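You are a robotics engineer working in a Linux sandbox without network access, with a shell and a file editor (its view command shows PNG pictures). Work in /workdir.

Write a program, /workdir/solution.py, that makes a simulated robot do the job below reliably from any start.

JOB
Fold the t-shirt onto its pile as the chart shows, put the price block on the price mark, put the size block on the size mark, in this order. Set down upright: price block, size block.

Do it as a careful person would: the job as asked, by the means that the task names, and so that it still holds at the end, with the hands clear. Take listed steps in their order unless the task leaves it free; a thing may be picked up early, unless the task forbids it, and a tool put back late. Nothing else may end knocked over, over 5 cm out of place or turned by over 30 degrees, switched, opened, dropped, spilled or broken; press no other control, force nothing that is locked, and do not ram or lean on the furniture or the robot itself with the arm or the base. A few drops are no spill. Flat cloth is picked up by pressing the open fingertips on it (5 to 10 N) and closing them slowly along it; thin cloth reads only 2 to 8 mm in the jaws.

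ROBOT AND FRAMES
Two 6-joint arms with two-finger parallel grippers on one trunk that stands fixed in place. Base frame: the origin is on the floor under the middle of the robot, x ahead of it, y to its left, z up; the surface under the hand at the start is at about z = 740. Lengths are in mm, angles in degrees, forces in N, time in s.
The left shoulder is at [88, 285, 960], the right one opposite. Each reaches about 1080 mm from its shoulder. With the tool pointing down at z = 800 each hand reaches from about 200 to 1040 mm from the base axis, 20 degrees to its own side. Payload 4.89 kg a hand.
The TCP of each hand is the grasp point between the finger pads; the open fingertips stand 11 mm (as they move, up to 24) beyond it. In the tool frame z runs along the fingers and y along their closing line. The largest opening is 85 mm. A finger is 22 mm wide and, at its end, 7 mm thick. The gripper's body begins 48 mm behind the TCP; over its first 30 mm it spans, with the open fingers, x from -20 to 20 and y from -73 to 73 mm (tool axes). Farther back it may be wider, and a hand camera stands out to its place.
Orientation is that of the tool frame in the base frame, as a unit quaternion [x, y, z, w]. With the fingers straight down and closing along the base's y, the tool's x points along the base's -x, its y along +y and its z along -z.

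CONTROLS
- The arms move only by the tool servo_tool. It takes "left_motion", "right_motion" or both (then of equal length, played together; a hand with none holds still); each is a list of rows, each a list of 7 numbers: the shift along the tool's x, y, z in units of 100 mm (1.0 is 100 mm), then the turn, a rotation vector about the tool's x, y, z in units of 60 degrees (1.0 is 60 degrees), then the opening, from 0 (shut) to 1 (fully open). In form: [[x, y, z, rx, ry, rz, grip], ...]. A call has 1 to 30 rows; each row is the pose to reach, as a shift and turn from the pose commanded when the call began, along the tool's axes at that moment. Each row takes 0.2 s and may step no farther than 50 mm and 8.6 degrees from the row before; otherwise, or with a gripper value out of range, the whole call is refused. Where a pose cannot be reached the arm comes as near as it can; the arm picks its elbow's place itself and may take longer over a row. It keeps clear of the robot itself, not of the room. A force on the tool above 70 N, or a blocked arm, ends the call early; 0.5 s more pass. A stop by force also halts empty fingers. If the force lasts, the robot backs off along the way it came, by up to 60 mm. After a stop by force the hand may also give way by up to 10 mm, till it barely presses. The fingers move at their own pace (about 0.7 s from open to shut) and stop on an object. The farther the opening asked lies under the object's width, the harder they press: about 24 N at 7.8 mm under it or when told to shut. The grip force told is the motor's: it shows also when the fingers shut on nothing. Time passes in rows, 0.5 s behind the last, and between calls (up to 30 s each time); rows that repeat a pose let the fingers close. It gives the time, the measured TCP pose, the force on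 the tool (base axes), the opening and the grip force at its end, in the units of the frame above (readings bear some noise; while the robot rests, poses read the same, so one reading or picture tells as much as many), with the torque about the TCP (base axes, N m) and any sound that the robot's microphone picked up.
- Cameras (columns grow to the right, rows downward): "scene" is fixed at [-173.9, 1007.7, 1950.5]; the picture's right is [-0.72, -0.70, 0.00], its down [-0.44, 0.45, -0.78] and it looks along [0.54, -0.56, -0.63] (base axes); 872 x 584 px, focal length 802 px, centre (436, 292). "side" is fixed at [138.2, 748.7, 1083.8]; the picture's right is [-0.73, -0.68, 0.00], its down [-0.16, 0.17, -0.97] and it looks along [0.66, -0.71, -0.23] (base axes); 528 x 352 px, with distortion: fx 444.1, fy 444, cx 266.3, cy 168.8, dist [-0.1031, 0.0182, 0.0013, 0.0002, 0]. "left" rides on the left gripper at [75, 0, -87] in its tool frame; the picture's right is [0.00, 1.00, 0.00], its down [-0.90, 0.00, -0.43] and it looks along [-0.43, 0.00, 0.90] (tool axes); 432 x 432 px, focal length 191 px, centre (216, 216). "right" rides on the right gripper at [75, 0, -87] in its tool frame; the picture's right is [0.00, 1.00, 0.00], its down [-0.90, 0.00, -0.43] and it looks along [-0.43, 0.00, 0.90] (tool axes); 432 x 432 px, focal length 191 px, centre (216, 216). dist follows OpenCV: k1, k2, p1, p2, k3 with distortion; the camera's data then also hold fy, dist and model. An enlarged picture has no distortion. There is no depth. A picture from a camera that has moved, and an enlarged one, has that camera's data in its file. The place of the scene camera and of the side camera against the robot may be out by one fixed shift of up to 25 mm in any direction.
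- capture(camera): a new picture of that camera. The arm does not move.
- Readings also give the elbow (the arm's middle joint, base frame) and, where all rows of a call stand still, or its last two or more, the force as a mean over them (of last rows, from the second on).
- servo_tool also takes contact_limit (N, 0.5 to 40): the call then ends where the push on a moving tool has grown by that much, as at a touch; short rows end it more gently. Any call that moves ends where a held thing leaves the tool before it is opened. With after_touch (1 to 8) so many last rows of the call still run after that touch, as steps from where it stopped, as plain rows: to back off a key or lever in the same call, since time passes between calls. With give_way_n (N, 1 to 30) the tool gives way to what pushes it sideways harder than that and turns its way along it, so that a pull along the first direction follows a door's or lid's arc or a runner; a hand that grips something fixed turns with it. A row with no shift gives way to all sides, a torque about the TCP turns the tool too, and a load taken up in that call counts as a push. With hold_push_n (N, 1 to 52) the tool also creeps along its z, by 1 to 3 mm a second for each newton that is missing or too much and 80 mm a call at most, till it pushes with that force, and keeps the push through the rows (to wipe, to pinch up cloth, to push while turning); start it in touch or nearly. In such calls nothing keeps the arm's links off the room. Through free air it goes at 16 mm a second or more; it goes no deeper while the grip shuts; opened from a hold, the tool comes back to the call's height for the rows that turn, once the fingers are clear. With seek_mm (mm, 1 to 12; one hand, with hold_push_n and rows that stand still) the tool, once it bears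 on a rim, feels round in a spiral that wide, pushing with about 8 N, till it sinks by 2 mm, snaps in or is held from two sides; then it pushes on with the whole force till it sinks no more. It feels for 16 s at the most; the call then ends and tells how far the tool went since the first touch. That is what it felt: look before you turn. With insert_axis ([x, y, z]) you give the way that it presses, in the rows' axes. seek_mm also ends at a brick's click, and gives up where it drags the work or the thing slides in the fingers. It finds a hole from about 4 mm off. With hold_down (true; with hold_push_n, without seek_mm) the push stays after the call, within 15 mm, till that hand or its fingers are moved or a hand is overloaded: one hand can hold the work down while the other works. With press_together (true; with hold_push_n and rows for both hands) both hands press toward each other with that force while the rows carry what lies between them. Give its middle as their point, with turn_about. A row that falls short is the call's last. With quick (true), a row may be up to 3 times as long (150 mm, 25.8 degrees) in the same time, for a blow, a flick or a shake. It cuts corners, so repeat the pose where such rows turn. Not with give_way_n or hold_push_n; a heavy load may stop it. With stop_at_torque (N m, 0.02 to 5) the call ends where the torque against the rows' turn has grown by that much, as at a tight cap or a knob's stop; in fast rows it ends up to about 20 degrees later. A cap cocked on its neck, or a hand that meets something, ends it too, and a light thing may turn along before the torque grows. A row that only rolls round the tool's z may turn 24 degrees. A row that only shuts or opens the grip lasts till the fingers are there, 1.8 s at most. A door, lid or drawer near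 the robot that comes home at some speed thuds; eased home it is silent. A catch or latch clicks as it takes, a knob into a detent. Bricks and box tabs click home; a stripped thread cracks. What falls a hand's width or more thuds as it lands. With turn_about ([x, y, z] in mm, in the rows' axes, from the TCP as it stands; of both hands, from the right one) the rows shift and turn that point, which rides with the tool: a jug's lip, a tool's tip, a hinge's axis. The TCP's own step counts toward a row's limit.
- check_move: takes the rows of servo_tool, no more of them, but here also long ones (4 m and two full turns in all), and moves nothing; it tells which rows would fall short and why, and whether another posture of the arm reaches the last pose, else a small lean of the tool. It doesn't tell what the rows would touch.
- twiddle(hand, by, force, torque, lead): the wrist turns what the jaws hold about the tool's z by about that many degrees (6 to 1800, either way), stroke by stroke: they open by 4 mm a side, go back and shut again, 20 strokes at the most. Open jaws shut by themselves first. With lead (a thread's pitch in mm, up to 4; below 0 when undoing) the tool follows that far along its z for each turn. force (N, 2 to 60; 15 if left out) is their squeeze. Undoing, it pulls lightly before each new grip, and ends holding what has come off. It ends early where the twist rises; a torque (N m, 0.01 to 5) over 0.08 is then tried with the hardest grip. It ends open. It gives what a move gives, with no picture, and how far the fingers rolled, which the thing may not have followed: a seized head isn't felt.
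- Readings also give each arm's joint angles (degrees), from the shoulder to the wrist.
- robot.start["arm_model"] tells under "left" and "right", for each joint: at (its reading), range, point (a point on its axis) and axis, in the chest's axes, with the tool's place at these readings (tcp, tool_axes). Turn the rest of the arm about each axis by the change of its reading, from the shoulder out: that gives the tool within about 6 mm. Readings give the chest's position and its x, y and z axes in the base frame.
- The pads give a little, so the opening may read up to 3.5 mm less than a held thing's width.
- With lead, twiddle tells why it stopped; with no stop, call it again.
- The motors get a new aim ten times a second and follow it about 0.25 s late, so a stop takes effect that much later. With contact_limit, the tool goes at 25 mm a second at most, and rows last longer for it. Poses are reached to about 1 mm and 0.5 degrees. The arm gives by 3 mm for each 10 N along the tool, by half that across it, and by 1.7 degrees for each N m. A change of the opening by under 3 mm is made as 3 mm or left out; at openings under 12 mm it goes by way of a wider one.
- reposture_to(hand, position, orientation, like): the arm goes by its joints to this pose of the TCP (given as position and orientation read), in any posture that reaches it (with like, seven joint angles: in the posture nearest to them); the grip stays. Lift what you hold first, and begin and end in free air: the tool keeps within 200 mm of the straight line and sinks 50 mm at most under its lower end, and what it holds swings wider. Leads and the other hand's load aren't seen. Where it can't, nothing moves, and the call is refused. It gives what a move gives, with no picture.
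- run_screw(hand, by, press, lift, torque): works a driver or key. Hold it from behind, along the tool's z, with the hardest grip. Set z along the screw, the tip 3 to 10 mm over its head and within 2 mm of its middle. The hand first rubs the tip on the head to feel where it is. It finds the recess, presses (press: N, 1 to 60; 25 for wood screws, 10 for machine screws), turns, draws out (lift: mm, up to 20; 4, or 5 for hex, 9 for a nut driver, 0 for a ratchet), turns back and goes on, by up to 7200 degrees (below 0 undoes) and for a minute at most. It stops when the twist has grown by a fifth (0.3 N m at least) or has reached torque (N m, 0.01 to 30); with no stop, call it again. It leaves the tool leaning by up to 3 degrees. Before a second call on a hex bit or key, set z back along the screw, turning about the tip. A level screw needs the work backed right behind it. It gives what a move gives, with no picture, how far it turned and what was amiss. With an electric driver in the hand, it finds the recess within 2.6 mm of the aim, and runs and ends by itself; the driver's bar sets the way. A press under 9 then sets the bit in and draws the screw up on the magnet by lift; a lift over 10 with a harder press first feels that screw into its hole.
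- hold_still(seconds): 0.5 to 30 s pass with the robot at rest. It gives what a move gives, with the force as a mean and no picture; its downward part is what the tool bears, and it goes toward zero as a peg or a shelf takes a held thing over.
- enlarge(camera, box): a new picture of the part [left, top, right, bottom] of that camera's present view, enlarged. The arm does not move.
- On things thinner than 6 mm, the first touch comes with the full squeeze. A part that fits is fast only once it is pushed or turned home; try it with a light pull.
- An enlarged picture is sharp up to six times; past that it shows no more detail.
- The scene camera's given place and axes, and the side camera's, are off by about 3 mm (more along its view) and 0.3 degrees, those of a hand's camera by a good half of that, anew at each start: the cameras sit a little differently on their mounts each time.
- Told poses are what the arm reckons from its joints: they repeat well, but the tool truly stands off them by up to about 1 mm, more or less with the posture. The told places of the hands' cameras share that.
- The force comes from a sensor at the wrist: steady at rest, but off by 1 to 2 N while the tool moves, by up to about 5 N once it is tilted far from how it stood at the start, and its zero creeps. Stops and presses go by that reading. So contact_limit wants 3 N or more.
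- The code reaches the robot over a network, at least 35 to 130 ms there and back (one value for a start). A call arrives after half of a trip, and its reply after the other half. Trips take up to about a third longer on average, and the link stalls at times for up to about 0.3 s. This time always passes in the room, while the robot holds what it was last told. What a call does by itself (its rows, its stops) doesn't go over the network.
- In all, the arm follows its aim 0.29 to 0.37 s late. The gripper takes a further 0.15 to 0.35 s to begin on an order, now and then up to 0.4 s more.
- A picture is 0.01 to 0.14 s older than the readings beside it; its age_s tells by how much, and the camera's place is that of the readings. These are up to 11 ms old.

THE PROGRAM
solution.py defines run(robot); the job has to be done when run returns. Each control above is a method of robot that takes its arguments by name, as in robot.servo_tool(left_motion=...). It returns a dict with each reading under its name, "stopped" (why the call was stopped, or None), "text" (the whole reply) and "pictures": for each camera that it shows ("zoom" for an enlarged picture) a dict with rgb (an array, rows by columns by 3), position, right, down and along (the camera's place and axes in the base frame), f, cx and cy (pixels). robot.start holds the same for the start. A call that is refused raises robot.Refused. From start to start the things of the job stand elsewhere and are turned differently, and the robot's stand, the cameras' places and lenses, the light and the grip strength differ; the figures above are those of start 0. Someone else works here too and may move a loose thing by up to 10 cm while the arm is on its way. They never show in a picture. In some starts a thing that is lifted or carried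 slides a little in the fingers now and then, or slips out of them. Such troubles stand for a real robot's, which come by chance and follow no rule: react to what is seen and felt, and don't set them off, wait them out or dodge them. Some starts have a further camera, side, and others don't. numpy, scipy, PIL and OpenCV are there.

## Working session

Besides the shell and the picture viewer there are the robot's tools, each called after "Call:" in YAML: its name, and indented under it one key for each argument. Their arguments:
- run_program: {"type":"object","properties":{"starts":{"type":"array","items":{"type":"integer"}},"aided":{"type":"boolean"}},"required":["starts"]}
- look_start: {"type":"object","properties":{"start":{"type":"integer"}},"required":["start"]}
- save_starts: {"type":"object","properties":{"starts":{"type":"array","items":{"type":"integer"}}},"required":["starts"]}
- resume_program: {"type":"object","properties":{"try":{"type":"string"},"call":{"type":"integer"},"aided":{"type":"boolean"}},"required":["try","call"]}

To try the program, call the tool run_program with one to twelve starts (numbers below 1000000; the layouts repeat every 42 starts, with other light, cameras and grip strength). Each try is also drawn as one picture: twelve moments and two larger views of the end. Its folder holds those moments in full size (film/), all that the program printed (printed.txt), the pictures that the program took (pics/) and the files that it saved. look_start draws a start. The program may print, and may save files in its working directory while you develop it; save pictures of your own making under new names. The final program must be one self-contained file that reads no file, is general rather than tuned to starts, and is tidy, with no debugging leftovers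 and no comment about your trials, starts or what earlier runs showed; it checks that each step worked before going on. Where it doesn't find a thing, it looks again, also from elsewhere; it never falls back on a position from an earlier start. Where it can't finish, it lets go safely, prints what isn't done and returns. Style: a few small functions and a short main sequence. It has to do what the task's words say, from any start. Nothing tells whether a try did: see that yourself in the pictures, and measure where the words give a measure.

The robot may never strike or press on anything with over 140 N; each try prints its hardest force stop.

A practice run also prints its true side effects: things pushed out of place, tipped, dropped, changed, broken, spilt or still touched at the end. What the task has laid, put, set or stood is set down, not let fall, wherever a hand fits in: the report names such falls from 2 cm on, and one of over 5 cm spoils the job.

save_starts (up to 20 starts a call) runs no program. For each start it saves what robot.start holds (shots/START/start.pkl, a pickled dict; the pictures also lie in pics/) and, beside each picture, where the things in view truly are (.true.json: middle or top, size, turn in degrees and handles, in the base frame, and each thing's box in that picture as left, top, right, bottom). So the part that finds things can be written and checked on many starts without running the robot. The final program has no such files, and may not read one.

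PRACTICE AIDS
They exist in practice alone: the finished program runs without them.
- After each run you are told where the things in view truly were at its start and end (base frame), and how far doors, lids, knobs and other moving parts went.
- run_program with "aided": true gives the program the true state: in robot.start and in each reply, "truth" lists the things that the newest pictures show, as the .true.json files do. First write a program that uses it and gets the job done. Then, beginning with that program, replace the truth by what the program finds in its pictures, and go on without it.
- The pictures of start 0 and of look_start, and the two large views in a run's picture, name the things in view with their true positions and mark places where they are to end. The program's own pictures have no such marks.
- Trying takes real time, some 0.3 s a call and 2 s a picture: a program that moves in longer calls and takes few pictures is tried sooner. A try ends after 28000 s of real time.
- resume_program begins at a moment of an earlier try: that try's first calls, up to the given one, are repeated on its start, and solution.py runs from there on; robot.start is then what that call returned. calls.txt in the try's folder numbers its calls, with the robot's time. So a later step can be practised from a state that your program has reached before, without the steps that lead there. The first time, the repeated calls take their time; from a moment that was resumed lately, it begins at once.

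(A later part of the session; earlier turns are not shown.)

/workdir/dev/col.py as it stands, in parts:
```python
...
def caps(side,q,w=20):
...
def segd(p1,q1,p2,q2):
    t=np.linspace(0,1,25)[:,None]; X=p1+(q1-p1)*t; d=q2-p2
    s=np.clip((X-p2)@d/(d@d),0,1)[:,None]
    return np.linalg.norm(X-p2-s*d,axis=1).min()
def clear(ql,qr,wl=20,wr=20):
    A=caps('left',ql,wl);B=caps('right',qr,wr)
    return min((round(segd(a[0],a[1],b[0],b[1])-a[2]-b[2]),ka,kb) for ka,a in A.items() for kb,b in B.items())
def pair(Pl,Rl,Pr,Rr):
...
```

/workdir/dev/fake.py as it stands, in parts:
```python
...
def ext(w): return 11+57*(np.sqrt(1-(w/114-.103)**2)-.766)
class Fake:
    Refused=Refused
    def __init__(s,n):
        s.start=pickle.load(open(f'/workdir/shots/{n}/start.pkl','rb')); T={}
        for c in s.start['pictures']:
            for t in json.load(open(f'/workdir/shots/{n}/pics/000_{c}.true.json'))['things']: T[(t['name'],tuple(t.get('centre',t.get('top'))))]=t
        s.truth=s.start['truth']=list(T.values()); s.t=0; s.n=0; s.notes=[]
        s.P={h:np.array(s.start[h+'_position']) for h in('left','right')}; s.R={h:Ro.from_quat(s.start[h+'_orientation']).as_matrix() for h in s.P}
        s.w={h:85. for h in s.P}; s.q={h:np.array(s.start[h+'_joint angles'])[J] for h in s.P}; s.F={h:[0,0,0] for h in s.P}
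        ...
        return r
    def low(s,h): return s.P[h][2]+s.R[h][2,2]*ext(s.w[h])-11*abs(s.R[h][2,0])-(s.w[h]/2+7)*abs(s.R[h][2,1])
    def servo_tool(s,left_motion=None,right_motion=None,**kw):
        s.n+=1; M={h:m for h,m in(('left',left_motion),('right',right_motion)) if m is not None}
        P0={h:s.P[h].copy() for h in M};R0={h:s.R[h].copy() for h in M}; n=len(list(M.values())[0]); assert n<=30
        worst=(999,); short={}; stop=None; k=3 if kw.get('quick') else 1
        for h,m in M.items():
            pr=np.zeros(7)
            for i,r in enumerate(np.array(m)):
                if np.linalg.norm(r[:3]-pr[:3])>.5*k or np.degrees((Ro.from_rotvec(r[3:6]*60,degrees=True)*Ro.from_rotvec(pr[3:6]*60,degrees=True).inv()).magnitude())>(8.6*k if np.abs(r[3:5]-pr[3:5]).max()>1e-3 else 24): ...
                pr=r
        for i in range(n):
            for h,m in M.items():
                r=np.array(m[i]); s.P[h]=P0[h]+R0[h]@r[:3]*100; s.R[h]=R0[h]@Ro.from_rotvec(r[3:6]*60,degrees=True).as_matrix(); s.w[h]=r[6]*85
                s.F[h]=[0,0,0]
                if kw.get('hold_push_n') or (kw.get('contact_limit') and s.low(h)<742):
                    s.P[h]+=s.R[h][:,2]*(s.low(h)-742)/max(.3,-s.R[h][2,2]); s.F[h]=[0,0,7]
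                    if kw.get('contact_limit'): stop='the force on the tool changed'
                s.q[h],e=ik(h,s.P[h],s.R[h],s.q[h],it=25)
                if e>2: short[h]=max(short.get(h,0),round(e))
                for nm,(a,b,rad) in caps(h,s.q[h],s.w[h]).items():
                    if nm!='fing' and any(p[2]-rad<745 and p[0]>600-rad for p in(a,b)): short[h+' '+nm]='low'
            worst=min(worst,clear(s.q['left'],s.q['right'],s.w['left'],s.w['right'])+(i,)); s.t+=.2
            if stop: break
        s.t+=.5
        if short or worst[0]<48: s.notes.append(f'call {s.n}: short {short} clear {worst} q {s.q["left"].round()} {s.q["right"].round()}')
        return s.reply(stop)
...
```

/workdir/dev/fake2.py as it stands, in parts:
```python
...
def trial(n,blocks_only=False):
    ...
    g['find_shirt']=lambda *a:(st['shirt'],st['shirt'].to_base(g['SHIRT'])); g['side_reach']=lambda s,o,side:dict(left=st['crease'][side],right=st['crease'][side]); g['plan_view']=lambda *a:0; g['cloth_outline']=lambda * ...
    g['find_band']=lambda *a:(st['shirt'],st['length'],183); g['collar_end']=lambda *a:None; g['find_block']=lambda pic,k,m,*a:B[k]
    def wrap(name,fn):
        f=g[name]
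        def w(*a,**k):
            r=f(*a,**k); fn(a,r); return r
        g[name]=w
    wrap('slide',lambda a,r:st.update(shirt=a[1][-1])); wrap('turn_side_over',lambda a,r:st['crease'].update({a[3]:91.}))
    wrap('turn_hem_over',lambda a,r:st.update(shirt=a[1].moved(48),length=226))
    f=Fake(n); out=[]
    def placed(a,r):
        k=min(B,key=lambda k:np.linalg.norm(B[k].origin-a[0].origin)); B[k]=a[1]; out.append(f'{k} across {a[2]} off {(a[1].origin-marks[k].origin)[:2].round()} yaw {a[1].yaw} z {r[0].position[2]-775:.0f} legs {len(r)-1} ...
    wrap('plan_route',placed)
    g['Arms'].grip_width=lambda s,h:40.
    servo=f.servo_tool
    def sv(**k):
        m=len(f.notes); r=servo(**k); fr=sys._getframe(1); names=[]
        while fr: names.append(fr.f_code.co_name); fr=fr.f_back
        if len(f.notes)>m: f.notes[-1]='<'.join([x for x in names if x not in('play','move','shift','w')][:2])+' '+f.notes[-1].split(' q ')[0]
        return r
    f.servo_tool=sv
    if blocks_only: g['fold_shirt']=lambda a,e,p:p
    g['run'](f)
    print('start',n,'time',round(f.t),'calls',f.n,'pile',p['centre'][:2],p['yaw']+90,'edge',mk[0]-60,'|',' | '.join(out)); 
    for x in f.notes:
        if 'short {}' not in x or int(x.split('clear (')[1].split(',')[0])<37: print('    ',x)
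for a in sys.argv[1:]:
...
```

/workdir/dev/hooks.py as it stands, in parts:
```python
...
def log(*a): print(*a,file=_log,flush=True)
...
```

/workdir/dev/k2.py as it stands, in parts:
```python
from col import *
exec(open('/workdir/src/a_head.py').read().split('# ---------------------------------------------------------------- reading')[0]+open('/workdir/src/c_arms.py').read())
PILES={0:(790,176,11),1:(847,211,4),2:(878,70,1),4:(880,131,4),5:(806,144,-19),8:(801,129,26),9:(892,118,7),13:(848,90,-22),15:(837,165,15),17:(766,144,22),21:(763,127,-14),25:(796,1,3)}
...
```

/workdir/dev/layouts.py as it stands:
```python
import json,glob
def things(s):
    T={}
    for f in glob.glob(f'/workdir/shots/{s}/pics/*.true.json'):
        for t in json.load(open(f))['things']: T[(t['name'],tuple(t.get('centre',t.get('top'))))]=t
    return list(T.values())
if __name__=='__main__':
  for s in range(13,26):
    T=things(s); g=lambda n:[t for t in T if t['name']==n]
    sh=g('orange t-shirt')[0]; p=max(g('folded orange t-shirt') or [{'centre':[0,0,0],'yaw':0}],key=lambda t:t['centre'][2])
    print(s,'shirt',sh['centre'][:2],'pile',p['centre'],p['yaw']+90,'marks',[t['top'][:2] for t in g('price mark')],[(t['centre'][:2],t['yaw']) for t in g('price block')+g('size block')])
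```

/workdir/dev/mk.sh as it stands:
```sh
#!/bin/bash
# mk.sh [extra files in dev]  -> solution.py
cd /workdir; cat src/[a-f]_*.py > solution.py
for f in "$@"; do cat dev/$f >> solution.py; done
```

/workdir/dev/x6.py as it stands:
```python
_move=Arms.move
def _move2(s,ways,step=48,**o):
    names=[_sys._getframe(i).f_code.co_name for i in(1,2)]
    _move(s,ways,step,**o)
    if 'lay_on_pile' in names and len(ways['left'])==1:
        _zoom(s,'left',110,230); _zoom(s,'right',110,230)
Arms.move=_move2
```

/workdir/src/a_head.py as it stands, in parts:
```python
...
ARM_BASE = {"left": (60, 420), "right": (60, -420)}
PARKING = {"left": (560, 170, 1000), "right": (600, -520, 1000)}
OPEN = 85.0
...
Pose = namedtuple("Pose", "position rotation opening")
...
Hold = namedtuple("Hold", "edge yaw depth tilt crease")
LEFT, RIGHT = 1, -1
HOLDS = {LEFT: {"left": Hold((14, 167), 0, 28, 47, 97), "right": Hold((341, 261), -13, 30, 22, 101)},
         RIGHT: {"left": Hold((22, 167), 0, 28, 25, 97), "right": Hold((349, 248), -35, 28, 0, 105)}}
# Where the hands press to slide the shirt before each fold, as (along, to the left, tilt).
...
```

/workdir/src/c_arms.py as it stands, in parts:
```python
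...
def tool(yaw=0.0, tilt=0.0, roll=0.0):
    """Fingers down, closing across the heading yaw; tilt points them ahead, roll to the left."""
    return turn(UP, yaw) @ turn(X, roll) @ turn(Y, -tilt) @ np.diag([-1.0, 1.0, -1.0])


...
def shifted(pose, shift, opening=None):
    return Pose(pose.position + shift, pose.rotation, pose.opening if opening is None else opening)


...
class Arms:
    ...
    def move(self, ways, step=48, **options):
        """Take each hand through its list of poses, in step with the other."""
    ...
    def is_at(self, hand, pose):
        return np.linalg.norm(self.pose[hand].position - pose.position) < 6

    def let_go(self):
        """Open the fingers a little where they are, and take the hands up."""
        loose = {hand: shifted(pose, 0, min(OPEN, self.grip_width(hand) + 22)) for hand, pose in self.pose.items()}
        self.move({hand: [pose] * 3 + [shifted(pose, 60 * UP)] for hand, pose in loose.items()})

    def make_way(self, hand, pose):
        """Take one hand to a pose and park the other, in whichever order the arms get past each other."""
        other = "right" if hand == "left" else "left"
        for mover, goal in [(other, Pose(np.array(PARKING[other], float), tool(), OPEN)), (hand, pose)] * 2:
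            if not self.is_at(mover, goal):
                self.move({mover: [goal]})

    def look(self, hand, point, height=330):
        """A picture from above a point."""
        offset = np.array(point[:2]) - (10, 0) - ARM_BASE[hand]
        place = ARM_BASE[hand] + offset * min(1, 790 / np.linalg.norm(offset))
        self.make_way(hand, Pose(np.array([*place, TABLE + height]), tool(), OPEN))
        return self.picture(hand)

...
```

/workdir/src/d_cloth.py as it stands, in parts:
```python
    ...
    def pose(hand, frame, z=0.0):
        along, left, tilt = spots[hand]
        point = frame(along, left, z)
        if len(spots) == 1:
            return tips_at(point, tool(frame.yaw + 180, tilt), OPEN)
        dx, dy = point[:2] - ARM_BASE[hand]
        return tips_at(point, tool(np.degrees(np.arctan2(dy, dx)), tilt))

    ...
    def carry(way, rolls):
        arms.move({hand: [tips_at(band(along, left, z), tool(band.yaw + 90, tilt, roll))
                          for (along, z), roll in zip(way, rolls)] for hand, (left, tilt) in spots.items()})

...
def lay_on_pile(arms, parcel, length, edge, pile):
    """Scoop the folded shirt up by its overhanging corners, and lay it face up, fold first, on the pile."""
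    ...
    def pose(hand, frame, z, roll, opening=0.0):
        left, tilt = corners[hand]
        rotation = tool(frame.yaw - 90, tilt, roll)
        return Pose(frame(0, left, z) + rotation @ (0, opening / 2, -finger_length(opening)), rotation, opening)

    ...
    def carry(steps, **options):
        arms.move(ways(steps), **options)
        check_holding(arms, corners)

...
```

```bash
cd /workdir; python3 - <<'E'
p='src/a_head.py'; s=open(p).read()
s=s.replace('Hold((14, 167), 0, 28, 47, 97), "right": Hold((341, 261), -13, 30, 22, 101)','Hold((14, 167), 0, 28, 47, 89), "right": Hold((341, 261), -13, 30, 22, 104)')
s=s.replace('Hold((22, 167), 0, 28, 25, 97), "right": Hold((349, 248), -35, 28, 0, 105)','Hold((22, 167), 0, 28, 25, 88), "right": Hold((349, 248), -35, 28, 0, 102)')
open(p,'w').write(s)
p='dev/fake.py'; s=open(p).read()
s=s.replace("if nm!='fing' and any(p[2]-rad<745 and p[0]>600-rad for p in(a,b)): short[h+' '+nm]='low'","""if nm!='fing' and any(p[2]-rad<745 and p[0]>s.edge-rad for p in(a,b)): short[h+' '+nm]='low'
                C=caps(h,s.q[h]); sc=min(segd(C['fore'][0],C['fore'][1],C[b][0],C[b][1])-C['fore'][2]-C[b][2] for b in('w3','grip','cam'))
                if sc<34: short[h+' self']=round(sc)""")
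s=s.replace("class Fake","from col import segd\nclass Fake",1).replace("    def low(s,h)","    edge=600\n    def low(s,h)")
open(p,'w').write(s)
p='dev/col.py'; s=open(p).read()
s=s.replace("for kb,b in B.items())","for kb,b in B.items() if not(ka==kb=='fing' and wl>80))")
open(p,'w').write(s)
p='dev/fake2.py'; s=open(p).read()
s=s.replace("f=Fake(n); out=[]","f=Fake(n); out=[]; f.edge=mk[0]-60").replace("length=226","length=228")
open(p,'w').write(s)
E
dev/mk.sh; cd dev; nproc; time (seq 0 25 | xargs -P 4 -n 3 python3 fake2.py 2>&1 | sed 's/|.*//' | grep -B1 "^  " | head -50)
```

```text
2
start 6 time 174 calls 105 pile [860.0, 139.0] 10.0 edge 587.0 
     make_way<look call 20: short {} clear (34, 'w3', 'upper', 1)
start 7 time 176 calls 105 pile [854.0, 158.0] -9.0 edge 587.0 
     make_way<look call 20: short {} clear (34, 'w3', 'upper', 1)
start 8 time 174 calls 105 pile [801.0, 129.0] 26.0 edge 587.0 
     make_way<look call 20: short {} clear (34, 'w3', 'upper', 1)
start 9 time 171 calls 105 pile [892.0, 118.0] 7.0 edge 587.0 
     make_way<look call 20: short {} clear (34, 'w3', 'upper', 1)
start 10 time 174 calls 105 pile [761.0, 161.0] -3.0 edge 587.0 
     make_way<look call 20: short {} clear (34, 'w3', 'upper', 1)
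--
start 3 time 175 calls 105 pile [827.0, 129.0] 4.0 edge 587.0 
     make_way<look call 20: short {} clear (34, 'w3', 'upper', 1)
--
start 5 time 173 calls 105 pile [806.0, 144.0] -19.0 edge 587.0 
     make_way<look call 20: short {} clear (34, 'w3', 'upper', 1)
start 0 time 174 calls 105 pile [790.0, 176.0] 11.0 edge 587.0 
     make_way<look call 20: short {} clear (34, 'w3', 'upper', 1)
start 1 time 176 calls 105 pile [847.0, 211.0] 4.0 edge 587.0 
     make_way<look call 20: short {} clear (34, 'w3', 'upper', 1)
start 2 time 170 calls 105 pile [878.0, 70.0] 1.0 edge 587.0 
     make_way<look call 20: short {} clear (34, 'w3', 'upper', 1)
start 12 time 175 calls 105 pile [795.0, 112.0] 6.0 edge 587.0 
     make_way<look call 20: short {} clear (34, 'w3', 'upper', 1)
start 13 time 178 calls 105 pile (848, 90) -22 edge 587.0 
     make_way<look call 20: short {} clear (34, 'w3', 'upper', 1)
start 14 time 176 calls 105 pile [773.0, 166.0] -6.0 edge 587.0 
     make_way<look call 20: short {} clear (34, 'w3', 'upper', 1)
start 18 time 178 calls 105 pile [768.0, 84.0] 1.0 edge 587.0 
     make_way<look call 20: short {} clear (34, 'w3', 'upper', 1)
--
start 20 time 180 calls 105 pile [811.0, 144.0] 2.0 edge 587.0 
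     make_way<look call 20: short {} clear (34, 'w3', 'upper', 1)
--
start 17 time 173 calls 105 pile [766.0, 144.0] 22.0 edge 587.0 
     make_way<look call 20: short {} clear (34, 'w3', 'upper', 1)
start 21 time 178 calls 105 pile [763.0, 127.0] -14.0 edge 587.0 
     make_way<look call 20: short {} clear (34, 'w3', 'upper', 1)
start 22 time 176 calls 105 pile [802.0, 150.0] 12.0 edge 587.0 
     make_way<look call 20: short {} clear (34, 'w3', 'upper', 1)
start 23 time 172 calls 105 pile [833.0, 136.0] 15.0 edge 587.0 
     make_way<look call 20: short {} clear (34, 'w3', 'upper', 1)
start 24 time 175 calls 105 pile [852.0, 165.0] 5.0 edge 587.0 
     make_way<look call 20: short {} clear (34, 'w3', 'upper', 1)
start 25 time 170 calls 105 pile [796.0, 1.0] 3.0 edge 587.0 
     make_way<look call 20: short {} clear (32, 'w3', 'upper', 1)
real	0m59.840s
user	1m51.563s
sys	0m0.597s
```

```bash
cd /workdir/dev; sed -i "s/or int(x.split('clear (')\[1\].split(',')\[0\])<37/or int(x.split('clear (')[1].split(',')[0])<int(__import__('os').environ.get('LIM',37))/" fake2.py; LIM=48 python3 fake2.py 3 25 4 2>&1 | sed 's/|.*//'
```

```text
start 3 time 175 calls 105 pile [827.0, 129.0] 4.0 edge 587.0 
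     make_way<look call 20: short {} clear (34, 'w3', 'upper', 1)
     approach<pinch call 47: short {} clear (43, 'fing', 'cam', 7)
     press<pinch call 48: short {} clear (43, 'fing', 'cam', 0)
     pinch<turn_hem_over call 49: short {} clear (45, 'w3', 'cam', 2)
     pinch<turn_hem_over call 50: short {} clear (45, 'w3', 'cam', 0)
     carry<turn_hem_over call 51: short {} clear (46, 'w3', 'cam', 0)
     carry<turn_hem_over call 52: short {} clear (46, 'w3', 'cam', 0)
     carry<turn_hem_over call 54: short {} clear (46, 'w3', 'cam', 0)
     release<turn_hem_over call 55: short {} clear (45, 'w3', 'cam', 5)
     make_way<look call 56: short {} clear (38, 'w3', 'w2', 0)
start 25 time 170 calls 105 pile [796.0, 1.0] 3.0 edge 587.0 
     make_way<look call 20: short {} clear (32, 'w3', 'upper', 1)
     approach<pinch call 47: short {} clear (43, 'fing', 'cam', 8)
     press<pinch call 48: short {} clear (43, 'fing', 'cam', 0)
     pinch<turn_hem_over call 49: short {} clear (45, 'w3', 'cam', 2)
     pinch<turn_hem_over call 50: short {} clear (45, 'w3', 'cam', 0)
     carry<turn_hem_over call 51: short {} clear (46, 'w3', 'cam', 0)
     carry<turn_hem_over call 52: short {} clear (46, 'w3', 'cam', 0)
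     carry<turn_hem_over call 54: short {} clear (46, 'w3', 'cam', 0)
     release<turn_hem_over call 55: short {} clear (45, 'w3', 'cam', 5)
     make_way<look call 56: short {} clear (38, 'w3', 'w2', 0)
start 4 time 176 calls 105 pile [880.0, 131.0] 4.0 edge 637.0 
     make_way<look call 20: short {} clear (45, 'w3', 'upper', 1)
     approach<pinch call 47: short {} clear (43, 'fing', 'cam', 7)
     press<pinch call 48: short {} clear (43, 'fing', 'cam', 0)
     pinch<turn_hem_over call 49: short {} clear (45, 'w3', 'cam', 2)
     pinch<turn_hem_over call 50: short {} clear (45, 'w3', 'cam', 0)
     carry<turn_hem_over call 51: short {} clear (46, 'w3', 'cam', 0)
     carry<turn_hem_over call 52: short {} clear (46, 'w3', 'cam', 0)
     carry<turn_hem_over call 54: short {} clear (46, 'w3', 'cam', 0)
     release<turn_hem_over call 55: short {} clear (45, 'w3', 'cam', 5)
     make_way<look call 56: short {} clear (42, 'w3', 'w2', 0)
```

```bash
cd /workdir; python3 - <<'E'
p='src/c_arms.py'; s=open(p).read()
s=s.replace("""                self.move({mover: [goal]})""","""                start = self.pose[mover]
                self.move({mover: [shifted(start, (goal.position - start.position) / 4), goal]})""")
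open(p,'w').write(s)
E
cd dev; echo 3 25 4 8 13 2 9 1 | LIM=41 xargs -P 2 -n 4 python3 fake2.py 2>&1 | sed 's/|.*//'; cd ..; dev/mk.sh hooks.py x6.py
```

```text
start 3 time 179 calls 105 pile [827.0, 129.0] 4.0 edge 587.0 
     make_way<look call 20: short {} clear (36, 'w3', 'upper', 1)
start 25 time 174 calls 105 pile [796.0, 1.0] 3.0 edge 587.0 
     make_way<look call 20: short {} clear (34, 'w3', 'upper', 1)
start 4 time 181 calls 105 pile [880.0, 131.0] 4.0 edge 637.0 
start 8 time 178 calls 105 pile [801.0, 129.0] 26.0 edge 587.0 
     make_way<look call 20: short {} clear (36, 'w3', 'upper', 1)
start 13 time 183 calls 105 pile (848, 90) -22 edge 587.0 
     make_way<look call 20: short {} clear (36, 'w3', 'upper', 1)
start 2 time 175 calls 105 pile [878.0, 70.0] 1.0 edge 587.0 
     make_way<look call 20: short {} clear (36, 'w3', 'upper', 1)
start 9 time 175 calls 105 pile [892.0, 118.0] 7.0 edge 587.0 
     make_way<look call 20: short {} clear (36, 'w3', 'upper', 1)
start 1 time 180 calls 105 pile [847.0, 211.0] 4.0 edge 587.0 
     make_way<look call 20: short {} clear (36, 'w3', 'upper', 1)
```

```bash
cd /workdir; python3 - <<'E'
p='src/c_arms.py'; s=open(p).read()
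a=s.index("        for mover, goal in [(other"); b=s.index("    def look(")
s=s[:a]+'''        parked = Pose(np.array(PARKING[other], float), tool(), OPEN)
        for _ in range(2):
            if not self.is_at(other, parked):
                self.move({other: [shifted(self.pose[other], 50 * np.sign(ARM_BASE[other][1]) * Y), parked]})
            if not self.is_at(hand, pose):
                self.move({hand: [pose]})

'''+s[b:]
open(p,'w').write(s)
E
cd dev; echo 3 25 4 8 13 2 9 1 | LIM=41 xargs -P 2 -n 4 python3 fake2.py 2>&1 | sed 's/|.*//'; cd ..; dev/mk.sh hooks.py x6.py
```

```text
start 3 time 178 calls 105 pile [827.0, 129.0] 4.0 edge 587.0 
start 25 time 173 calls 105 pile [796.0, 1.0] 3.0 edge 587.0 
start 4 time 179 calls 105 pile [880.0, 131.0] 4.0 edge 637.0 
start 8 time 177 calls 105 pile [801.0, 129.0] 26.0 edge 587.0 
start 13 time 181 calls 105 pile (848, 90) -22 edge 587.0 
start 2 time 173 calls 105 pile [878.0, 70.0] 1.0 edge 587.0 
start 9 time 174 calls 105 pile [892.0, 118.0] 7.0 edge 587.0 
start 1 time 178 calls 105 pile [847.0, 211.0] 4.0 edge 587.0 
```

Call:
run_program:
  starts: [25,19,8,13,2,9,17,21,5,11]
  aided: true

```text
start 25: the program ran to its end; ended at 220 s after 129 calls; force stops 0; side effects: none; picture: runs/032_start25/film.png
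truly, at the start (base frame, mm): orange t-shirt middle [837.0, -364.0, 742.0], its own corners (two of the hem, then the upper outer ends) [[618.0, -547.0, 742.0], [594.0, -215.0, 742.0], [933.0, -104.0, 743.0], [970.0, -607.0, 743.0]], the middle of its top edge [1039.0, -349.0, 742.0], 100% lying open; price block middle [643.0, 263.0, 757.0], turned -48.0 degrees; price mark top [647.0, 90.0, 740.0], turned -90.0 degrees; size block middle [732.0, 178.0, 757.0], turned 91.0 degrees; size mark top [647.0, -5.0, 740.0], turned -90.0 degrees; folded orange t-shirt middle [796.0, 1.0, 792.0], turned -87.0 degrees; folded orange t-shirt middle [809.0, 3.0, 771.0], turned -86.0 degrees; folded orange t-shirt middle [802.0, 6.0, 750.0], turned -88.0 degrees
truly, at the end (base frame, mm): orange t-shirt middle [786.0, 8.0, 814.0], its own corners (two of the hem, then the upper outer ends) [[893.0, 25.0, 818.0], [896.0, -37.0, 814.0], [791.0, 53.0, 815.0], [810.0, -52.0, 812.0]], the middle of its top edge [892.0, 12.0, 814.0], 28% lying open; price block middle [648.0, 91.0, 757.0], turned -90.0 degrees; price mark top [647.0, 90.0, 740.0], turned -90.0 degrees; size block middle [647.0, -6.0, 757.0], turned 90.0 degrees; size mark top [647.0, -5.0, 740.0], turned -90.0 degrees; folded orange t-shirt middle [798.0, 3.0, 792.0], turned -87.0 degrees; folded orange t-shirt middle [809.0, 3.0, 771.0], turned -86.0 degrees; folded orange t-shirt middle [803.0, 6.0, 750.0], turned -88.0 degrees

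start 19: the program ran to its end; ended at 241 s after 132 calls; force stops 0; side effects: none; picture: runs/032_start19/film.png
truly, at the start (base frame, mm): orange t-shirt middle [900.0, -289.0, 742.0], its own corners (two of the hem, then the upper outer ends) [[660.0, -442.0, 742.0], [678.0, -110.0, 742.0], [1028.0, -43.0, 743.0], [1001.0, -547.0, 743.0]], the middle of its top edge [1102.0, -300.0, 742.0], 100% lying open; price block middle [778.0, 309.0, 757.0], turned 155.0 degrees; price mark top [697.0, 190.0, 740.0], turned -90.0 degrees; size block middle [945.0, 307.0, 757.0], turned 119.0 degrees; size mark top [697.0, 95.0, 740.0], turned -90.0 degrees; folded orange t-shirt middle [805.0, 109.0, 792.0], turned -90.0 degrees; folded orange t-shirt middle [818.0, 108.0, 771.0], turned -89.0 degrees
truly, at the end (base frame, mm): orange t-shirt middle [797.0, 117.0, 814.0], its own corners (two of the hem, then the upper outer ends) [[902.0, 134.0, 815.0], [897.0, 69.0, 813.0], [814.0, 164.0, 816.0], [818.0, 60.0, 811.0]], the middle of its top edge [906.0, 113.0, 811.0], 27% lying open; price block middle [678.0, 191.0, 757.0], turned -90.0 degrees; price mark top [697.0, 190.0, 740.0], turned -90.0 degrees; size block middle [680.0, 96.0, 757.0], turned 90.0 degrees; size mark top [697.0, 95.0, 740.0], turned -90.0 degrees; folded orange t-shirt middle [810.0, 109.0, 792.0], turned -90.0 degrees; folded orange t-shirt middle [821.0, 108.0, 771.0], turned -89.0 degrees; folded orange t-shirt middle [812.0, 111.0, 750.0], turned -92.0 degrees

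start 8: the program ran to its end; ended at 245 s after 131 calls; force stops 0; side effects: none; picture: runs/032_start8/film.png
truly, at the start (base frame, mm): orange t-shirt middle [850.0, -299.0, 742.0], its own corners (two of the hem, then the upper outer ends) [[618.0, -465.0, 742.0], [619.0, -132.0, 742.0], [966.0, -48.0, 743.0], [963.0, -552.0, 743.0]], the middle of its top edge [1053.0, -301.0, 742.0], 100% lying open; price block middle [784.0, 301.0, 757.0], turned -2.0 degrees; price mark top [647.0, 190.0, 740.0], turned -90.0 degrees; size block middle [871.0, 307.0, 757.0], turned 172.0 degrees; size mark top [647.0, 95.0, 740.0], turned -90.0 degrees; folded orange t-shirt middle [801.0, 129.0, 792.0], turned -64.0 degrees; folded orange t-shirt middle [811.0, 127.0, 771.0], turned -63.0 degrees; folded orange t-shirt middle [803.0, 130.0, 750.0], turned -66.0 degrees
truly, at the end (base frame, mm): orange t-shirt middle [789.0, 126.0, 815.0], its own corners (two of the hem, then the upper outer ends) [[875.0, 189.0, 819.0], [899.0, 127.0, 813.0], [782.0, 172.0, 815.0], [834.0, 80.0, 812.0]], the middle of its top edge [887.0, 173.0, 820.0], 27% lying open; price block middle [649.0, 190.0, 757.0], turned -90.0 degrees; price mark top [647.0, 190.0, 740.0], turned -90.0 degrees; size block middle [649.0, 96.0, 757.0], turned -90.0 degrees; size mark top [647.0, 95.0, 740.0], turned -90.0 degrees; folded orange t-shirt middle [801.0, 129.0, 792.0], turned -64.0 degrees; folded orange t-shirt middle [811.0, 127.0, 771.0], turned -63.0 degrees; folded orange t-shirt middle [803.0, 130.0, 750.0], turned -66.0 degrees

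start 13: the program ran to its end; ended at 236 s after 133 calls; force stops 0; side effects: none; picture: runs/032_start13/film.png
truly, at the start (base frame, mm): orange t-shirt middle [846.0, -416.0, 742.0], its own corners (two of the hem, then the upper outer ends) [[606.0, -570.0, 742.0], [624.0, -238.0, 742.0], [974.0, -170.0, 743.0], [948.0, -674.0, 743.0]], the middle of its top edge [1049.0, -427.0, 742.0], 100% lying open; price block middle [787.0, 254.0, 757.0], turned 83.0 degrees; price mark top [647.0, 90.0, 740.0], turned -90.0 degrees; size block middle [718.0, 253.0, 757.0], turned -154.0 degrees; size mark top [647.0, -5.0, 740.0], turned -90.0 degrees
truly, at the end (base frame, mm): orange t-shirt middle [840.0, 86.0, 815.0], its own corners (two of the hem, then the upper outer ends) [[952.0, 56.0, 815.0], [923.0, 25.0, 817.0], [877.0, 121.0, 815.0], [845.0, 30.0, 812.0]], the middle of its top edge [931.0, 50.0, 816.0], 27% lying open; price block middle [651.0, 91.0, 757.0], turned 90.0 degrees; price mark top [647.0, 90.0, 740.0], turned -90.0 degrees; size block middle [647.0, 0.0, 757.0], turned -90.0 degrees; size mark top [647.0, -5.0, 740.0], turned -90.0 degrees; folded orange t-shirt middle [856.0, 73.0, 792.0], turned -113.0 degrees; folded orange t-shirt middle [863.0, 68.0, 771.0], turned -111.0 degrees; folded orange t-shirt middle [859.0, 77.0, 750.0], turned -114.0 degrees

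start 2: the program ran to its end; ended at 220 s after 128 calls; force stops 0; side effects: none; picture: runs/032_start2/film.png
truly, at the start (base frame, mm): orange t-shirt middle [867.0, -300.0, 742.0], its own corners (two of the hem, then the upper outer ends) [[634.0, -465.0, 742.0], [637.0, -132.0, 742.0], [984.0, -49.0, 743.0], [980.0, -554.0, 743.0]], the middle of its top edge [1070.0, -302.0, 742.0], 100% lying open; price block middle [702.0, 196.0, 757.0], turned -77.0 degrees; price mark top [647.0, 140.0, 740.0], turned -90.0 degrees; size block middle [765.0, 307.0, 757.0], turned 42.0 degrees; size mark top [647.0, 45.0, 740.0], turned -90.0 degrees; folded orange t-shirt middle [878.0, 70.0, 792.0], turned -89.0 degrees; folded orange t-shirt middle [891.0, 70.0, 771.0], turned -88.0 degrees; folded orange t-shirt middle [882.0, 73.0, 750.0], turned -91.0 degrees
truly, at the end (base frame, mm): orange t-shirt middle [867.0, 75.0, 814.0], its own corners (two of the hem, then the upper outer ends) [[975.0, 83.0, 813.0], [966.0, 49.0, 814.0], [881.0, 120.0, 815.0], [876.0, 19.0, 812.0]], the middle of its top edge [968.0, 71.0, 816.0], 26% lying open; price block middle [648.0, 141.0, 757.0], turned -90.0 degrees; price mark top [647.0, 140.0, 740.0], turned -90.0 degrees; size block middle [647.0, 44.0, 757.0], turned 90.0 degrees; size mark top [647.0, 45.0, 740.0], turned -90.0 degrees; folded orange t-shirt middle [878.0, 70.0, 792.0], turned -89.0 degrees; folded orange t-shirt middle [891.0, 70.0, 771.0], turned -88.0 degrees; folded orange t-shirt middle [882.0, 73.0, 750.0], turned -91.0 degrees

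start 9: the program ran to its end; ended at 224 s after 124 calls; force stops 0; side effects: none; picture: runs/032_start9/film.png
truly, at the start (base frame, mm): orange t-shirt middle [848.0, -278.0, 742.0], its own corners (two of the hem, then the upper outer ends) [[612.0, -439.0, 742.0], [621.0, -106.0, 742.0], [969.0, -29.0, 743.0], [957.0, -534.0, 743.0]], the middle of its top edge [1051.0, -284.0, 742.0], 100% lying open; price block middle [643.0, 261.0, 757.0], turned -13.0 degrees; price mark top [647.0, 190.0, 740.0], turned -90.0 degrees; size block middle [786.0, 299.0, 757.0], turned -68.0 degrees; size mark top [647.0, 95.0, 740.0], turned -90.0 degrees; folded orange t-shirt middle [892.0, 118.0, 792.0], turned -83.0 degrees; folded orange t-shirt middle [904.0, 123.0, 771.0], turned -81.0 degrees; folded orange t-shirt middle [897.0, 127.0, 750.0], turned -84.0 degrees
truly, at the end (base frame, mm): orange t-shirt middle [883.0, 118.0, 813.0], its own corners (two of the hem, then the upper outer ends) [[978.0, 171.0, 813.0], [996.0, 94.0, 813.0], [896.0, 170.0, 816.0], [914.0, 69.0, 812.0]], the middle of its top edge [989.0, 127.0, 810.0], 27% lying open; price block middle [650.0, 191.0, 757.0], turned -90.0 degrees; price mark top [647.0, 190.0, 740.0], turned -90.0 degrees; size block middle [648.0, 94.0, 757.0], turned -90.0 degrees; size mark top [647.0, 95.0, 740.0], turned -90.0 degrees; folded orange t-shirt middle [892.0, 118.0, 792.0], turned -83.0 degrees; folded orange t-shirt middle [904.0, 123.0, 771.0], turned -81.0 degrees; folded orange t-shirt middle [897.0, 127.0, 750.0], turned -84.0 degrees

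start 17: the program ran to its end; ended at 251 s after 139 calls; force stops 0; side effects: none; picture: runs/032_start17/film.png
truly, at the start (base frame, mm): orange t-shirt middle [850.0, -286.0, 742.0], its own corners (two of the hem, then the upper outer ends) [[619.0, -454.0, 742.0], [618.0, -121.0, 742.0], [964.0, -34.0, 743.0], [966.0, -538.0, 743.0]], the middle of its top edge [1053.0, -286.0, 742.0], 100% lying open; price block middle [642.0, 363.0, 757.0], turned 136.0 degrees; price mark top [647.0, 190.0, 740.0], turned -90.0 degrees; size block middle [828.0, 333.0, 757.0], turned 49.0 degrees; size mark top [647.0, 95.0, 740.0], turned -90.0 degrees; folded orange t-shirt middle [766.0, 144.0, 792.0], turned -68.0 degrees; folded orange t-shirt middle [777.0, 143.0, 771.0], turned -67.0 degrees; folded orange t-shirt middle [769.0, 147.0, 750.0], turned -69.0 degrees
truly, at the end (base frame, mm): orange t-shirt middle [750.0, 137.0, 814.0], its own corners (two of the hem, then the upper outer ends) [[843.0, 199.0, 818.0], [856.0, 152.0, 813.0], [745.0, 186.0, 815.0], [792.0, 90.0, 811.0]], the middle of its top edge [847.0, 177.0, 810.0], 26% lying open; price block middle [620.0, 193.0, 757.0], turned 91.0 degrees; price mark top [647.0, 190.0, 740.0], turned -90.0 degrees; size block middle [648.0, 93.0, 757.0], turned 113.0 degrees; size mark top [647.0, 95.0, 740.0], turned -90.0 degrees; folded orange t-shirt middle [766.0, 144.0, 792.0], turned -68.0 degrees; folded orange t-shirt middle [777.0, 143.0, 771.0], turned -67.0 degrees; folded orange t-shirt middle [769.0, 147.0, 750.0], turned -69.0 degrees

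start 21: the program ran to its end; ended at 240 s after 138 calls; force stops 0; side effects: none; picture: runs/032_start21/film.png
truly, at the start (base frame, mm): orange t-shirt middle [867.0, -327.0, 742.0], its own corners (two of the hem, then the upper outer ends) [[635.0, -494.0, 742.0], [635.0, -161.0, 742.0], [982.0, -75.0, 743.0], [982.0, -580.0, 743.0]], the middle of its top edge [1070.0, -327.0, 742.0], 100% lying open; price block middle [823.0, 294.0, 757.0], turned -172.0 degrees; price mark top [647.0, 190.0, 740.0], turned -90.0 degrees; size block middle [727.0, 322.0, 757.0], turned 132.0 degrees; size mark top [647.0, 95.0, 740.0], turned -90.0 degrees; folded orange t-shirt middle [763.0, 127.0, 792.0], turned -104.0 degrees
truly, at the end (base frame, mm): orange t-shirt middle [754.0, 134.0, 814.0], its own corners (two of the hem, then the upper outer ends) [[864.0, 125.0, 813.0], [843.0, 60.0, 813.0], [778.0, 164.0, 817.0], [756.0, 78.0, 811.0]], the middle of its top edge [856.0, 108.0, 810.0], 27% lying open; price block middle [646.0, 192.0, 757.0], turned -104.0 degrees; price mark top [647.0, 190.0, 740.0], turned -90.0 degrees; size block middle [624.0, 103.0, 757.0], turned 77.0 degrees; size mark top [647.0, 95.0, 740.0], turned -90.0 degrees; folded orange t-shirt middle [763.0, 127.0, 792.0], turned -104.0 degrees; folded orange t-shirt middle [772.0, 117.0, 771.0], turned -103.0 degrees; folded orange t-shirt middle [767.0, 126.0, 750.0], turned -106.0 degrees

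start 5: the program ran to its end; ended at 225 s after 122 calls; force stops 0; side effects: none; picture: runs/032_start5/film.png
truly, at the start (base frame, mm): orange t-shirt middle [856.0, -284.0, 742.0], its own corners (two of the hem, then the upper outer ends) [[629.0, -457.0, 742.0], [620.0, -124.0, 742.0], [964.0, -29.0, 742.0], [977.0, -533.0, 743.0]], the middle of its top edge [1059.0, -279.0, 742.0], 100% lying open; price block middle [878.0, 340.0, 757.0], turned 94.0 degrees; price mark top [647.0, 190.0, 740.0], turned -90.0 degrees; size block middle [618.0, 264.0, 757.0], turned -87.0 degrees; size mark top [647.0, 95.0, 740.0], turned -90.0 degrees; folded orange t-shirt middle [806.0, 144.0, 792.0], turned -109.0 degrees; folded orange t-shirt middle [814.0, 137.0, 771.0], turned -108.0 degrees
truly, at the end (base frame, mm): orange t-shirt middle [794.0, 150.0, 814.0], its own corners (two of the hem, then the upper outer ends) [[904.0, 124.0, 815.0], [874.0, 71.0, 813.0], [815.0, 182.0, 816.0], [780.0, 96.0, 811.0]], the middle of its top edge [892.0, 119.0, 812.0], 28% lying open; price block middle [647.0, 189.0, 757.0], turned 72.0 degrees; price mark top [647.0, 190.0, 740.0], turned -90.0 degrees; size block middle [648.0, 94.0, 757.0], turned -89.0 degrees; size mark top [647.0, 95.0, 740.0], turned -90.0 degrees; folded orange t-shirt middle [806.0, 144.0, 792.0], turned -109.0 degrees; folded orange t-shirt middle [814.0, 137.0, 771.0], turned -108.0 degrees; folded orange t-shirt middle [809.0, 146.0, 750.0], turned -110.0 degrees

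start 11: the program ran to its end; ended at 242 s after 131 calls; force stops 0; side effects: none; picture: runs/032_start11/film.png
truly, at the start (base frame, mm): orange t-shirt middle [892.0, -188.0, 742.0], its own corners (two of the hem, then the upper outer ends) [[650.0, -338.0, 742.0], [672.0, -6.0, 742.0], [1024.0, 56.0, 743.0], [989.0, -447.0, 743.0]], the middle of its top edge [1094.0, -202.0, 742.0], 100% lying open; price block middle [897.0, 373.0, 757.0], turned -3.0 degrees; price mark top [697.0, 290.0, 740.0], turned -90.0 degrees; size block middle [724.0, 364.0, 757.0], turned 131.0 degrees; size mark top [697.0, 195.0, 740.0], turned -90.0 degrees; folded orange t-shirt middle [807.0, 197.0, 792.0], turned -83.0 degrees; folded orange t-shirt middle [819.0, 202.0, 771.0], turned -82.0 degrees
truly, at the end (base frame, mm): orange t-shirt middle [804.0, 195.0, 814.0], its own corners (two of the hem, then the upper outer ends) [[902.0, 251.0, 813.0], [912.0, 177.0, 816.0], [807.0, 242.0, 816.0], [840.0, 150.0, 812.0]], the middle of its top edge [908.0, 202.0, 809.0], 27% lying open; price block middle [699.0, 293.0, 757.0], turned 0.0 degrees; price mark top [697.0, 290.0, 740.0], turned -90.0 degrees; size block middle [681.0, 193.0, 757.0], turned 98.0 degrees; size mark top [697.0, 195.0, 740.0], turned -90.0 degrees; folded orange t-shirt middle [813.0, 197.0, 792.0], turned -83.0 degrees; folded orange t-shirt middle [823.0, 201.0, 771.0], turned -82.0 degrees; folded orange t-shirt middle [816.0, 205.0, 750.0], turned -84.0 degrees; basket tray middle [595.0, -895.0, 978.0], turned 179.0 degrees
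```

```bash
cd /workdir/dev; python3 scan.py '../runs/032*/scan*'; cd ..; cat > dev/summ.sh <<'E'
for d in runs/$1_start*; do echo ${d##*start} $(grep -E "reach|find_band|lay_on_pile.*w[0-9]\.[0-9] |let_go" $d/log.txt | sed 's/.*carry.* w\([0-9.]*\) .* w\([0-9.]*\) .*/w\1,\2/; s/> find_band//; s/.*let_go.*/LETGO/; s/\.[0-9] /\ /g; s/(F(/(/' | uniq | head -14); done
E
bash dev/summ.sh 032
```

```text
032/11_094_pile z pct 5,25,50,75,95,99.5: [12. 18. 22. 24. 29. 32.]
032/13_096_pile z pct 5,25,50,75,95,99.5: [10. 14. 20. 23. 26. 31.]
032/17_101_pile z pct 5,25,50,75,95,99.5: [11. 18. 23. 29. 32. 34.]
032/19_095_pile z pct 5,25,50,75,95,99.5: [12. 18. 22. 26. 29. 30.]
032/2_100_pile z pct 5,25,50,75,95,99.5: [18. 26. 30. 32. 35. 40.]
032/21_102_pile z pct 5,25,50,75,95,99.5: [ 8. 17. 20. 24. 29. 32.]
032/25_101_pile z pct 5,25,50,75,95,99.5: [11. 18. 22. 26. 29. 30.]
032/5_094_pile z pct 5,25,50,75,95,99.5: [10. 18. 22. 26. 32. 34.]
032/8_094_pile z pct 5,25,50,75,95,99.5: [11. 16. 20. 24. 30. 32.]
032/9_096_pile z pct 5,25,50,75,95,99.5: [ 8. 12. 16. 18. 26. 30.]
11 reach [88, 90, 167, 257] reach [80, 85, 100, 100] (816,-139,-74.0) 433 178.3) (750,-75,-91.3) 433 180.2) (750,-139,-91.8) 230 183.6) (748,-142,-91.9) 224 180.1) (813,-149,-178.3) 218 180.4) w7.1,6.5 w6.8,6.0 (705,177,10.1) 215 138.5) LETGO
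13 reach [85, 97, 165, 257] reach [83, 94, 90, 92] (763,-134,-72.6) 442 176.8) (698,-108,-90.7) 442 177.5) (698,-138,-90.6) 231 181.2) (698,-144,-90.9) 223 178.0) (762,-188,-177.5) 218 178.4) w8.0,6.4 w7.6,6.4 (754,129,-27.0) 208 124.3) LETGO
17 reach [85, 90, 165, 256] reach [83, 88, 89, 93] (765,-136,-74.3) 437 174.1) (694,-72,-90.9) 437 174.5) (687,-137,-89.4) 228 179.5) (687,-141,-89.8) 222 176.4) (755,-146,-178.2) 215 176.2) w8.1,6.8 w7.8,6.8 w7.1,6.8 (656,103,19.8) 217 131.4) LETGO
19 reach [93, 92, 165, 257] reach [93, 91, 85, 94] (816,-136,-73.9) 436 177.1) (747,-72,-91.1) 435 178.1) (745,-134,-92.6) 235 185.5) (745,-138,-93.1) 230 181.8) (817,-147,-178.9) 219 179.3) w7.1,6.9 w6.4,6.9 (695,113,0.9) 221 135.9) LETGO
2 reach [91, 93, 165, 257] reach [81, 85, 89, 92] (759,-131,-73.1) 437 170.7) (694,-84,-90.7) 438 171.9) (688,-137,-89.8) 231 176.6) (687,-141,-90.0) 224 173.2) (761,-161,-177.8) 217 173.4) w7.6,6.3 w7.6,5.9 (761,81,-3.4) 228 183.2)
21 reach [98, 98, 165, 256] reach [98, 96, 85, 92] (759,-133,-73.7) 438 181.4) (690,-73,-90.7) 436 181.7) (690,-133,-91.7) 232 186.5) (689,-137,-92.1) 227 182.9) (756,-143,-177.7) 213 181.2) w8.0,6.8 w8.0,6.4 w7.6,6.4 (661,165,-19.3) 213 131.9) LETGO
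25 reach [100, 97, 165, 257] reach [99, 93, 86, 92] (769,-164,-74.6) 441 181.3) (696,-157,-90.7) 440 182.3) (692,-128,-92.1) 238 190.4) (691,-135,-92.3) 229 187.0) (766,-237,-178.9) 220 185.4) w6.7,6.5 w6.5,6.5 (688,2,1.0) 221 137.1)
5 reach [98, 99, 165, 256] reach [100, 98, 85, 87] (770,-134,-74.1) 438 182.0) (694,-75,-91.0) 437 182.6) (690,-137,-91.8) 228 185.9) (688,-141,-92.0) 221 182.5) (755,-148,-178.3) 214 181.5) w7.9,7.3 w7.6,6.9 (706,188,-26.4) 211 133.9)
8 reach [101, 96, 165, 257] reach [96, 93, 86, 91] (768,-128,-74.4) 439 179.6) (693,-73,-90.6) 438 180.0) (694,-132,-92.0) 233 181.4) (693,-137,-92.3) 227 178.2) (762,-141,-177.8) 217 177.1) w8.1,6.8 w7.5,6.8 w7.5,6.5 (706,81,27.8) 211 127.2) LETGO
9 reach [91, 93, 165, 257] reach [83, 88, 94, 96] (771,-134,-74.4) 433 176.9) (703,-71,-91.1) 432 179.1) (704,-138,-91.2) 231 182.8) (703,-140,-91.3) 225 180.1) (766,-141,-177.7) 218 181.3) w7.7,6.7 w7.0,6.4 (785,84,17.1) 225 137.3)
```

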